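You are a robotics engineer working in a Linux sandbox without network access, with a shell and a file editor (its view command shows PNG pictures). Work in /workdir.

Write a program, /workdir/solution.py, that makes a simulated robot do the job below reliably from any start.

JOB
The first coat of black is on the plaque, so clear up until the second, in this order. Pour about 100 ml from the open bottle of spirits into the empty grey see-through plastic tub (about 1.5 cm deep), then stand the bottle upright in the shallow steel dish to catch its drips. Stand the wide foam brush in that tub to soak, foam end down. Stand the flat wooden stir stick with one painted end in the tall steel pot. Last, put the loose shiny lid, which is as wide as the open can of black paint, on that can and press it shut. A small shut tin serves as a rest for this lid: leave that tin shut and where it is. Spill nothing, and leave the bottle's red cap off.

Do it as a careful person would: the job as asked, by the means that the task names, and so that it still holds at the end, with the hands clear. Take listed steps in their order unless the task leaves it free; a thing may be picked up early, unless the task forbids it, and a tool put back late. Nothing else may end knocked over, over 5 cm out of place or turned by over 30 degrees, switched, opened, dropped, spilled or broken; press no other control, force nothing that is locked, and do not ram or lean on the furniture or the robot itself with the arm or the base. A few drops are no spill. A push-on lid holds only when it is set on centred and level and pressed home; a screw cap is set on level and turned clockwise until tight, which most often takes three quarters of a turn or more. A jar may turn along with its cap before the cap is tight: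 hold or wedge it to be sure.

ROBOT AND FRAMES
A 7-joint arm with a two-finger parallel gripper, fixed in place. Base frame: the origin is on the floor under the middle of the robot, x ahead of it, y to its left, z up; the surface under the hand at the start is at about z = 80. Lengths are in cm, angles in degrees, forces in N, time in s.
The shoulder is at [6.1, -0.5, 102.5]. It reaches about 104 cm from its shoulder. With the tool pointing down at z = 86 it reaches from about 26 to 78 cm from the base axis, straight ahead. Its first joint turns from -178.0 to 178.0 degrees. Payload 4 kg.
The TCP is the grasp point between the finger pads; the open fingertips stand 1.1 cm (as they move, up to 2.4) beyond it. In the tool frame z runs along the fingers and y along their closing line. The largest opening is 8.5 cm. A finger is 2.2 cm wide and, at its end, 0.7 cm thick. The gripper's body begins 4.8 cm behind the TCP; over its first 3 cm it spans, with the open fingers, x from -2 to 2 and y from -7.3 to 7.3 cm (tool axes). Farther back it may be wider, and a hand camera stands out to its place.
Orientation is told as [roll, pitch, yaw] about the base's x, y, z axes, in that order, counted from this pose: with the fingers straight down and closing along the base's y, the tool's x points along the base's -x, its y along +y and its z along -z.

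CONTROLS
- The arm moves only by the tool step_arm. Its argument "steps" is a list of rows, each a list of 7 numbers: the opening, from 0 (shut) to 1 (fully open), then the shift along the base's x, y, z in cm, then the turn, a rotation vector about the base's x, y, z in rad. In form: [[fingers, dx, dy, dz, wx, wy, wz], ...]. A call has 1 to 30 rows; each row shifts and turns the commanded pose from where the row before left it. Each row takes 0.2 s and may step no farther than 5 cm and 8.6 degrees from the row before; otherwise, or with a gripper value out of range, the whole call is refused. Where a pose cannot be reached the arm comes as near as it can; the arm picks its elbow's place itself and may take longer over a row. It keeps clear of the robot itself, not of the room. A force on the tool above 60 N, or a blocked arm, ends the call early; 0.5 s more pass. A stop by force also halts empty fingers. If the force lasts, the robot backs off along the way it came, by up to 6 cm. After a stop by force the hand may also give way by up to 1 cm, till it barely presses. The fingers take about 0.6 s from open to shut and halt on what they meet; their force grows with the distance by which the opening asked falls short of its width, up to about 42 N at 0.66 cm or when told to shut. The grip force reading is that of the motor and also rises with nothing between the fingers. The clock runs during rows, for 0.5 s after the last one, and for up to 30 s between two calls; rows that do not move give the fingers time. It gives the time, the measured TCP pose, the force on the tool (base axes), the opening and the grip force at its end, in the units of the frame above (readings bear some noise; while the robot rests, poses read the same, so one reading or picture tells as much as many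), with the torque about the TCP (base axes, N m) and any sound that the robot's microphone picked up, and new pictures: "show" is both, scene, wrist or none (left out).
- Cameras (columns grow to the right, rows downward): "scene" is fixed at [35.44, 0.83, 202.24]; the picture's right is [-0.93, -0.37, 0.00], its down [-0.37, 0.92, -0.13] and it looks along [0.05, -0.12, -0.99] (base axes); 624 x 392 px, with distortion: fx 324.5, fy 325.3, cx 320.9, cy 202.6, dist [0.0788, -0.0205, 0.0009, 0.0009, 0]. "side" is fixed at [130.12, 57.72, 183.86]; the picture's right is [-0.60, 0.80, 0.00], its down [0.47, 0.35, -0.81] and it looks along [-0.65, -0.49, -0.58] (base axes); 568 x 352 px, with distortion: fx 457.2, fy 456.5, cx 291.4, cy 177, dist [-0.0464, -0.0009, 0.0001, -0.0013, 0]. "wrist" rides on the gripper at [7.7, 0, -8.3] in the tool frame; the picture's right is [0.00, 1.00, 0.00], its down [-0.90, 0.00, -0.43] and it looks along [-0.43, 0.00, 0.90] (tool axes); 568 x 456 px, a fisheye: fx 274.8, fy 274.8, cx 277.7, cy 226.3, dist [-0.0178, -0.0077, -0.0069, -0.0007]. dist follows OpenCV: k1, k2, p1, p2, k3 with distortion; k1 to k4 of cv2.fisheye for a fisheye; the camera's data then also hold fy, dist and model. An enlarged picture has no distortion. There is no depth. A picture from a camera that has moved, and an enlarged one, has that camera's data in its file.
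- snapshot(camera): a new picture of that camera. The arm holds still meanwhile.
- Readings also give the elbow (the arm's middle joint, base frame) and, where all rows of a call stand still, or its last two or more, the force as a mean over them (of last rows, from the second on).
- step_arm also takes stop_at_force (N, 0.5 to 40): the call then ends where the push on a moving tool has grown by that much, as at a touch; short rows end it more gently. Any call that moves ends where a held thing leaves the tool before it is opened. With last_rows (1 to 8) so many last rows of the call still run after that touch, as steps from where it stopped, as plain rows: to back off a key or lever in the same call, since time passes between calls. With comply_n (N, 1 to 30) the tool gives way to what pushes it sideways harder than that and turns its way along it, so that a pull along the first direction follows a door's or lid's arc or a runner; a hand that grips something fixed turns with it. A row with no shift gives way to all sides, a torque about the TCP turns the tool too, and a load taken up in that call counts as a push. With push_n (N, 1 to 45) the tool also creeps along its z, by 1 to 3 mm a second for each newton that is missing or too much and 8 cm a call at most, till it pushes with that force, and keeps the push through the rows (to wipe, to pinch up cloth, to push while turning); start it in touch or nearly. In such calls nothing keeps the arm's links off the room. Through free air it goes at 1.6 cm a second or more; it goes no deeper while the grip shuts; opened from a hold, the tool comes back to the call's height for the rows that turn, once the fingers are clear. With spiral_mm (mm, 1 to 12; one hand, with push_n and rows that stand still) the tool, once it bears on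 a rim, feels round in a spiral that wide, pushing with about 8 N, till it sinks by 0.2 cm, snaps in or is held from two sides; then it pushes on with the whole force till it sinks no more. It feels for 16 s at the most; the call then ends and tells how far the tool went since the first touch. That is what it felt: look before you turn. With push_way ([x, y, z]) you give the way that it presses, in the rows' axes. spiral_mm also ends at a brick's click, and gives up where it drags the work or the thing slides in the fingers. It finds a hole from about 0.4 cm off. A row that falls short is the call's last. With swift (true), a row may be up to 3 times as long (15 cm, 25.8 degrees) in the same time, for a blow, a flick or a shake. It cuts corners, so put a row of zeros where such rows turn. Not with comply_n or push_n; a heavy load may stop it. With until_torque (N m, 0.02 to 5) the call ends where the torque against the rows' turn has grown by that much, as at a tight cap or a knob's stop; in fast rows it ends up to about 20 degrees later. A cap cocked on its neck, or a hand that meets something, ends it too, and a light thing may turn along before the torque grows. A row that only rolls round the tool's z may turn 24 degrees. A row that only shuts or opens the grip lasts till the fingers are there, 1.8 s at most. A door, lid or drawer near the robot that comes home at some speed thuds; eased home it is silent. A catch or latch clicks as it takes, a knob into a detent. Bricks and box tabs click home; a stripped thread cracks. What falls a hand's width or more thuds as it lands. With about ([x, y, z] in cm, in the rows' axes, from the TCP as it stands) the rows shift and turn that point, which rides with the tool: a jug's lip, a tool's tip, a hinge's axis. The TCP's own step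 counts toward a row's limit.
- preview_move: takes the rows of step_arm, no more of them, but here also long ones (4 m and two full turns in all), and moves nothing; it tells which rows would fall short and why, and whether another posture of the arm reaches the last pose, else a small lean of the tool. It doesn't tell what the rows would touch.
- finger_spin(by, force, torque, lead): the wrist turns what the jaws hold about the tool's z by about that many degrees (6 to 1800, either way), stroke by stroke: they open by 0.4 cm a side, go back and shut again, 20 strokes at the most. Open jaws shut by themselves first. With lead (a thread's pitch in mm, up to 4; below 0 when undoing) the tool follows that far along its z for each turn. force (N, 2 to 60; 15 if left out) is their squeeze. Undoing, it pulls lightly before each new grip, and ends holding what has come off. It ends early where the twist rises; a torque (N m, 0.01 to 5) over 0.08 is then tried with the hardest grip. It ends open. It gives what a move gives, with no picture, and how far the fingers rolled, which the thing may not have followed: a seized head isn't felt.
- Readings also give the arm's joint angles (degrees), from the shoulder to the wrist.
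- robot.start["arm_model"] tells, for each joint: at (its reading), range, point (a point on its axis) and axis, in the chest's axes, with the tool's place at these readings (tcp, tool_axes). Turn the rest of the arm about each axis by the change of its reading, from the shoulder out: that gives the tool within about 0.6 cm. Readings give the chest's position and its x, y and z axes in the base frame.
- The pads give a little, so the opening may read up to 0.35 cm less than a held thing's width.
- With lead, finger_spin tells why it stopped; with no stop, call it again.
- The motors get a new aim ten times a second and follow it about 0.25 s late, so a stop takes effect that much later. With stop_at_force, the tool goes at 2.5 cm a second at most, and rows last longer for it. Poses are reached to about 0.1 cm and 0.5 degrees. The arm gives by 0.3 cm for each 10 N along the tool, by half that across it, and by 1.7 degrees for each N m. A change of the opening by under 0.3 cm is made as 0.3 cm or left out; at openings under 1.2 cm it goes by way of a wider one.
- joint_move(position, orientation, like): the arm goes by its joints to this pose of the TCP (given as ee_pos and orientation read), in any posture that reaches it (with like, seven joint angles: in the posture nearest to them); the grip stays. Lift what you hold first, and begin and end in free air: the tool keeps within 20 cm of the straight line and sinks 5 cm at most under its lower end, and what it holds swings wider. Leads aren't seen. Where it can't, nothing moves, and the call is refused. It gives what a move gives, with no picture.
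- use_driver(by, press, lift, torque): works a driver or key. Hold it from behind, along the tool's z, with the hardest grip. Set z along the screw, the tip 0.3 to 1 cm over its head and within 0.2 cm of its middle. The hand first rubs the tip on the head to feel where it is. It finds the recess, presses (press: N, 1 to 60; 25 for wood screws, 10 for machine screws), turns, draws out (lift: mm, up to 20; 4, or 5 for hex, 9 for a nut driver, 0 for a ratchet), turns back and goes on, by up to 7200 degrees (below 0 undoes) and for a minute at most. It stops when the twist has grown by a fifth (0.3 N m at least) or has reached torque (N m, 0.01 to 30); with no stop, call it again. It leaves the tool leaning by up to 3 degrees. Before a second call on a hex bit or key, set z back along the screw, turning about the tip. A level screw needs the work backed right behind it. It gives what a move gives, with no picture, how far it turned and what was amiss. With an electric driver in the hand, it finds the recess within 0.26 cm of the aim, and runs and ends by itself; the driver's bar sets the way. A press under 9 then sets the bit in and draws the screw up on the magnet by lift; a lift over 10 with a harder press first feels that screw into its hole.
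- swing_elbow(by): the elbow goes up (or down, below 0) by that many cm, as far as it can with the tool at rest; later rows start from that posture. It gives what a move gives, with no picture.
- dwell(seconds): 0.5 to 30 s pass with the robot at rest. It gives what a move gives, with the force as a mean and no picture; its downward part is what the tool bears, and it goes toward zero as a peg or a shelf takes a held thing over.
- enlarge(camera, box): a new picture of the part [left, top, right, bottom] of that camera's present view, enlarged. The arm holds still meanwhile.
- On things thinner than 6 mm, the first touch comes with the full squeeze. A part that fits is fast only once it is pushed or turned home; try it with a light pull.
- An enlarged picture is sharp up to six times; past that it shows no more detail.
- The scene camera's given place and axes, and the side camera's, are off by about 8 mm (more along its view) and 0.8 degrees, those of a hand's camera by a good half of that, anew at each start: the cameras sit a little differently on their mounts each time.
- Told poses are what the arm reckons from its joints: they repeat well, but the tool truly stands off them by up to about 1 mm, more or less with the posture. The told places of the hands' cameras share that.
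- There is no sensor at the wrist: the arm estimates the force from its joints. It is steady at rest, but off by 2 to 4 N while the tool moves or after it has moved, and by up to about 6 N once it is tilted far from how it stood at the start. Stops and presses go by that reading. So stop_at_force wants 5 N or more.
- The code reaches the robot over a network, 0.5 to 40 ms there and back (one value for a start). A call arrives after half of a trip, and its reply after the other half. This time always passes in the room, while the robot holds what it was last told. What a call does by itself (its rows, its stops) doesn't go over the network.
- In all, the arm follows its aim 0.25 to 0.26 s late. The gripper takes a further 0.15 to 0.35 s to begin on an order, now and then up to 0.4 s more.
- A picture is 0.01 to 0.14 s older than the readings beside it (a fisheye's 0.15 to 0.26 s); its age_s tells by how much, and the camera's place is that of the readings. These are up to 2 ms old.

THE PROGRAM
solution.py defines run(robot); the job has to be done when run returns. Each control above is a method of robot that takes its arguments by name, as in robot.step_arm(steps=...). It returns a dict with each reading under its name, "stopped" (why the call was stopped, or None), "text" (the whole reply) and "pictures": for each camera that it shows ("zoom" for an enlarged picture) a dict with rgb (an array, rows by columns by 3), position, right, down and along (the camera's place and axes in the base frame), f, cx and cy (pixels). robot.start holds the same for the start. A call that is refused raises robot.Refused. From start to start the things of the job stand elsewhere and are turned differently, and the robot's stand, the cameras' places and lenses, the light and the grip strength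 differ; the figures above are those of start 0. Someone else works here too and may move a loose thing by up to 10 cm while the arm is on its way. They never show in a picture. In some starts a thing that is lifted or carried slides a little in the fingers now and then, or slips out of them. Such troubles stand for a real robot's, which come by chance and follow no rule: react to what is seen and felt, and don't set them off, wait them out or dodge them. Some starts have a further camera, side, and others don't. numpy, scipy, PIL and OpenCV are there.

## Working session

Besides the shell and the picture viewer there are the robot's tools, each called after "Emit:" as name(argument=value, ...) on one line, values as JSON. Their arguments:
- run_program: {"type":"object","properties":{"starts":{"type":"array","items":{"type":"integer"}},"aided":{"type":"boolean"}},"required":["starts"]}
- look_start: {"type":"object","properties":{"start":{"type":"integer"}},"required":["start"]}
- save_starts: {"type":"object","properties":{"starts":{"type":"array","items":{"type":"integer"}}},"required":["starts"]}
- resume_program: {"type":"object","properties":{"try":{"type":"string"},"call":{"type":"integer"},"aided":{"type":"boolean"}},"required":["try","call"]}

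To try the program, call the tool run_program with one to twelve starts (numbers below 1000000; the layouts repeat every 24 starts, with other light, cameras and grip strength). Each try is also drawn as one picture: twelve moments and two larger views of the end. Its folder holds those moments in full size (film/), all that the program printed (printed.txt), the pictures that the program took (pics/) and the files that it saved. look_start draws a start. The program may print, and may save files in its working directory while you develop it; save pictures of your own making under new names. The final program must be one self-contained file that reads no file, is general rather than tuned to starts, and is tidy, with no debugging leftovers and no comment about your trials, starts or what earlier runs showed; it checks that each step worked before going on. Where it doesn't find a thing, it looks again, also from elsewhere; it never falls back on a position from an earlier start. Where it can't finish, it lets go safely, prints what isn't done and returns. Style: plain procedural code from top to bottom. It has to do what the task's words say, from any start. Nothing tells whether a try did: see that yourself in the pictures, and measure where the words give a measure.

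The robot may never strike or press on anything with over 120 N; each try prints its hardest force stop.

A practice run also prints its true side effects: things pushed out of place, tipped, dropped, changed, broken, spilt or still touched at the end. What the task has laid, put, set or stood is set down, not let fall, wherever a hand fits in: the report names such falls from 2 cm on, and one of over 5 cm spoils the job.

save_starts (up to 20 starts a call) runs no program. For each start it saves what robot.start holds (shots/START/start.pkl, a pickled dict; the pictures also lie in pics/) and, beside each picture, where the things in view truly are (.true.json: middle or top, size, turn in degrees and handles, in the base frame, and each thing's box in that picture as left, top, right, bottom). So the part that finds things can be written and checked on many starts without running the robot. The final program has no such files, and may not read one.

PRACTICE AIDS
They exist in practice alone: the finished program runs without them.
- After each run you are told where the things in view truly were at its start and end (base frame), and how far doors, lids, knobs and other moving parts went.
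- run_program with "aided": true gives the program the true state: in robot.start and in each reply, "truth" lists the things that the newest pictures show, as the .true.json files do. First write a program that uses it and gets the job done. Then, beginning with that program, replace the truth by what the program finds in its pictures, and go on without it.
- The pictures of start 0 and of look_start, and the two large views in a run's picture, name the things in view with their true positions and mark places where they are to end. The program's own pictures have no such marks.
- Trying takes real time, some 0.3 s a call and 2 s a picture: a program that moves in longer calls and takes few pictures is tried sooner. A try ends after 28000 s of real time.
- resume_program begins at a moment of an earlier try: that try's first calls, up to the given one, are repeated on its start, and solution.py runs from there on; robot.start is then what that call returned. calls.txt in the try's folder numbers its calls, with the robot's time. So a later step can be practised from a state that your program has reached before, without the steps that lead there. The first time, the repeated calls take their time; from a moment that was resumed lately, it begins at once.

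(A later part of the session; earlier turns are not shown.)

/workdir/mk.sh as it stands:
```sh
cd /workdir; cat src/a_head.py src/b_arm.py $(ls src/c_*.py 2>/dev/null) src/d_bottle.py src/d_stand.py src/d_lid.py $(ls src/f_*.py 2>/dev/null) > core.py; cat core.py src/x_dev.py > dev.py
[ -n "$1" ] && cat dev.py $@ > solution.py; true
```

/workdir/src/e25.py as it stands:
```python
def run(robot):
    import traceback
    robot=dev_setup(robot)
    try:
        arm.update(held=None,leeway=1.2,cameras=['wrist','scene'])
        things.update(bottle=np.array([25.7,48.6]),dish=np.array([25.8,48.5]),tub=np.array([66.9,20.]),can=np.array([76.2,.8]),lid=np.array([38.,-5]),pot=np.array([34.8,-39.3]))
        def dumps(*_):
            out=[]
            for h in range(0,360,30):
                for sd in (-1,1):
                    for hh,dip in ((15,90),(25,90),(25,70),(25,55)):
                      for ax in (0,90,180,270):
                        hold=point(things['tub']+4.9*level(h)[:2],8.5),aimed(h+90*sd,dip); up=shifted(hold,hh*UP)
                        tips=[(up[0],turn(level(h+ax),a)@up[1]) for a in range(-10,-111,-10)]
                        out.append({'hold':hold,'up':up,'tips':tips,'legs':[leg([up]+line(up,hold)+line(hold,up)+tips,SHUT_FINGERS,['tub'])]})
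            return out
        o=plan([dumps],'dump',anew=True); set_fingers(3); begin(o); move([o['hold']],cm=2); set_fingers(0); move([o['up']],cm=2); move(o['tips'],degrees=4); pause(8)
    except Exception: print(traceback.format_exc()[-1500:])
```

View /workdir/runs/055_start242/film.png

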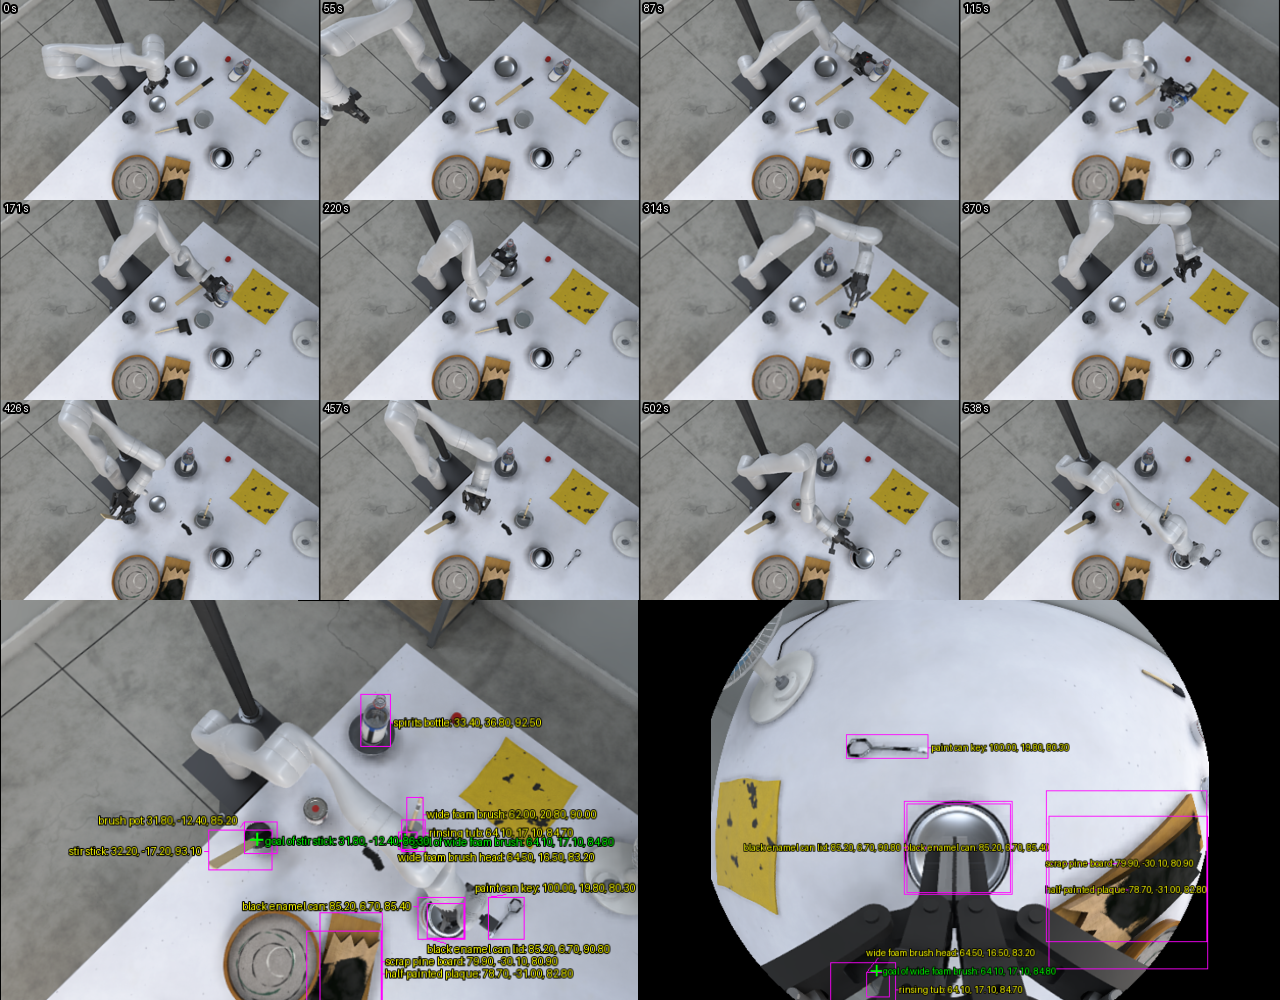

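```bash
cd /workdir && sed -e 's/things.update(bottle=.*$/things.update(bottle=np.array([33.4,36.8]),dish=np.array([33.4,36.8]),tub=np.array([64.1,17.1]),can=np.array([85.2,6.7]),lid=np.array([40.,7.]),pot=np.array([31.8,-12.4]))/' src/e25.py > src/e26.py && grep things.update src/e26.py && sh mk.sh src/e26.py && python -c "import ast;ast.parse(open('solution.py').read())" && grep -n "step_arm\|joint_move" runs/055_start242/calls.txt | sed -n 28,50p
```

```text
        things.update(bottle=np.array([33.4,36.8]),dish=np.array([33.4,36.8]),tub=np.array([64.1,17.1]),can=np.array([85.2,6.7]),lid=np.array([40.,7.]),pot=np.array([31.8,-12.4]))
90:90 132.5 s step_arm
96:96 137.7 s step_arm
102:102 142.8 s step_arm
108:108 147.9 s step_arm
117:117 160.8 s step_arm
119:119 164.0 s step_arm
125:125 170.0 s step_arm
130:130 177.3 s step_arm
135:135 182.0 s step_arm
141:141 187.2 s step_arm
147:147 192.3 s step_arm
157:157 206.5 s step_arm
159:159 209.8 s step_arm
165:165 218.0 s step_arm
166:166 219.3 s step_arm
171:171 221.9 s step_arm
172:172 222.6 s step_arm
173:173 223.9 s step_arm
178:178 228.8 s step_arm
179:179 230.5 s step_arm
180:180 232.2 s step_arm
181:181 234.4 s step_arm
190:190 275.5 s step_arm
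```

Emit:
resume_program(try="055_start242", call=189)

```text
start 242: the program ran to its end; ended at 298 s after 12 calls; force stops 0; side effects: rinse jar tipped; spilled 101 ml or g; rinse jar was pushed out of place; rinse jar is still touched; something was spilt; picture: runs/056_start242/film.png
truly, at the start (base frame, cm): spirits bottle middle [60.4, 52.6, 92.1], turned 118.0 degrees; rinsing tub middle [64.1, 17.1, 84.7], turned -16.0 degrees; dish top [33.5, 36.2, 80.4], turned -177.0 degrees; wide foam brush middle [53.0, -0.4, 80.8], turned 57.0 degrees; stir stick middle [48.0, 28.6, 80.2], turned 79.0 degrees; brush pot middle [31.8, -12.4, 85.2], turned -108.0 degrees; black enamel can middle [85.1, 6.7, 85.4], turned -48.0 degrees; black enamel can lid middle [38.0, 5.0, 87.9], turned -90.0 degrees; small enamel tin middle [38.0, 5.0, 83.5], turned -90.0 degrees; wide foam brush head middle [57.6, 6.5, 81.1]; steel parts dish middle [33.5, 36.2, 82.0], turned -177.0 degrees
truly, at the end (base frame, cm): spirits bottle middle [33.4, 36.8, 92.5], turned -157.0 degrees; rinsing tub middle [64.2, 14.1, 109.2], turned 5.0 degrees; wide foam brush middle [53.0, -0.4, 80.8], turned 57.0 degrees; stir stick middle [48.0, 28.6, 80.2], turned 79.0 degrees; brush pot middle [31.8, -12.4, 85.2], turned -108.0 degrees; black enamel can middle [85.1, 6.7, 85.4], turned -48.0 degrees; wide foam brush head middle [57.6, 6.5, 81.1]; black enamel can lid middle [38.0, 5.0, 87.9], turned -90.0 degrees; small enamel tin middle [38.0, 5.0, 83.5], turned -90.0 degrees; paint can key middle [100.0, 19.8, 80.3], turned -90.0 degrees; steel parts dish middle [33.5, 36.2, 82.0], turned -177.0 degrees
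truly, parts that move: turntable tray turns from 0 (shut) to 360 (open) degrees: -0 at the start, -0 to -0 on the way, -0 at the end
```

```bash
cd /workdir && cp final_052.py solution.py && cmp solution.py runs/055_start242/solution.py && cmp solution.py runs/052_start225/solution.py && echo "identical to the version tried" && python -c "import ast;ast.parse(open('solution.py').read());print('parses')"; grep -n "^import\|^from" solution.py; grep -n -i "truth\|open(\|pickle\|imwrite\|\.save(\|dev_setup\|debug\|trial\|earlier run\|start [0-9]" solution.py; sed -n 1,30p solution.py; tail -60 solution.py; for d in runs/052_start* runs/055_start*; do echo "$d: $(tr '\n' '|' < $d/printed.txt)"; done
```

```text
identical to the version tried
parses
5:import warnings
6:from contextlib import suppress
7:from functools import partial
8:from itertools import product
10:import cv2
11:import numpy as np
12:from scipy import ndimage, optimize
13:from scipy.sparse import csgraph
14:from scipy.spatial.transform import Rotation
275:        trials = [(state, dict(option, index=index, start=state["pose"]), state["joints"]) for state in states
278:            trials = [(state, option, joints) for state, option, _ in trials
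280:        if not trials:
282:        ends, costs = rehearse([trial[2] for trial in trials], [trial[1]["legs"] for trial in trials])
283:        costs += [np.abs(joints - state["joints"]).sum() / 600 for state, _, joints in trials]
287:                  for (state, option, joints), end, cost in zip(trials, ends, costs) if np.isfinite(cost)]
"""Clear up the painting bench: pour spirits, put away bottle, brush and stick, shut the can.

Lengths are in cm and angles in degrees, in the robot's base frame. A pose is (position, axes).
"""
import warnings
from contextlib import suppress
from functools import partial
from itertools import product

import cv2
import numpy as np
from scipy import ndimage, optimize
from scipy.sparse import csgraph
from scipy.spatial.transform import Rotation

TABLE = 80.0
UP = np.array([0.0, 0.0, 1.0])
TOOL_DOWN = np.diag([-1.0, 1.0, -1.0])
WRIST_BACK = 31.0   # from the TCP to the wrist's middle

# Radius and height of the room that each round thing takes up.
BULK = {"bottle": (3.9, 24.3), "tub": (5.0, 9.5), "dish": (7.5, 4.1), "pot": (4.0, 10.5),
        "can": (5.6, 10.9), "lid": (5.3, 8.2), "tin": (3.6, 7.5), "cap": (1.8, 2.2)}
# The robot's own column and the pole of its stand: x, y, radius, top.
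STAND = [(6.0, 0.0, 6.5, 109.0), (-4.6, 17.0, 4.0, 250.0)]

# The robot, its model, its readings and its commanded pose; the leeway is how much of its margins it may use up.
arm = {"leeway": 0.0}
things = {}   # where each thing was last seen
in_way = {}   # further upright cylinders (x, y, radius, top) to keep clear of
    return "snap" in str(reply.get("heard"))


def shut_can():
    if apart(things["lid"], things["can"]) > 3:
        lay_lid()
    if not (press_lid(False) or press_lid(True)):
        raise Trouble("the lid has not snapped home")


# ---------------------------------------------------------------- the job

def recover(trouble):
    """Note whether the hand still holds its thing, set down what it can't bring on, and get an empty hand clear."""
    pause(0.5)
    arm["aim"] = arm["pose"]
    if not holding():
        let_go()
        if arm["pose"][0][2] < TABLE + 14:
            withdraw(obstacles()[0])
    elif isinstance(trouble, NoWay):
        put_back()


def attempt(what, step, tries):
    """Try a step till it has worked, with slimmer margins where it finds no way. Gives whether it has."""
    troubles = (Trouble, arm["robot"].Refused, ValueError, cv2.error)   # the last two: a picture that can't be used
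    arm["leeway"] = 0.0
    for _ in range(tries):
        try:
            step()
            return True
        except troubles as trouble:
            print(f"Trying to {what}: {trouble}.")
            arm["leeway"] = min(arm["leeway"] + 0.6 * isinstance(trouble, NoWay), 1.8)
            with suppress(*troubles):
                recover(trouble)
    with suppress(*troubles):
        if holding():
            put_back()
    return False


def run(robot):
    arm.update(robot=robot, held=None, opening=1.0,
               cameras=["wrist"] + [camera for camera in ("scene", "side") if camera in robot.start["pictures"]])
    load_model(robot.start)
    noted(robot.start)
    arm["aim"] = arm["pose"]
    steps = [("find the things", survey, 2),
             ("pour the spirits into the tub", pour, 6),
             ("stand the bottle in the dish", stand_bottle, 6),
             ("stand the brush in the tub", partial(stand_long, "brush"), 10),
             ("stand the stick in the pot", partial(stand_long, "stick"), 10),
             ("shut the can", shut_can, 6)]
    for number, step in enumerate(steps):
        if not attempt(*step):
            print("Not done: " + "; ".join(what for what, _, _ in steps[number:]) + ".")
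            return
    print("All done.")
runs/052_start225: Trying to stand the stick in the pot: a move ended early (stopped in row 7: the held thing left the tool; the commanded pose is now the measured one).|All done.|
runs/052_start226: All done.|
runs/052_start227: All done.|
runs/052_start228: All done.|
runs/052_start229: All done.|
runs/052_start230: All done.|
runs/052_start231: All done.|
runs/052_start232: All done.|
runs/052_start233: Trying to stand the stick in the pot: a move ended early (stopped in row 8: the held thing left the tool; the commanded pose is now the measured one).|All done.|
runs/052_start234: Trying to stand the stick in the pot: the fingers missed the stick.|All done.|
runs/052_start235: All done.|
runs/055_start237: All done.|
runs/055_start238: All done.|
runs/055_start239: All done.|
runs/055_start240: All done.|
runs/055_start242: All done.|
runs/055_start243: Trying to stand the stick in the pot: a move ended early (stopped in row 5: the held thing left the tool; the commanded pose is now the measured one).|All done.|
runs/055_start244: All done.|
runs/055_start245: Trying to pour the spirits into the tub: the bottle slid in the fingers as it was lifted.|All done.|
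runs/055_start246: All done.|
runs/055_start247: All done.|
runs/055_start248: All done.|
runs/055_start308: All done.|
```

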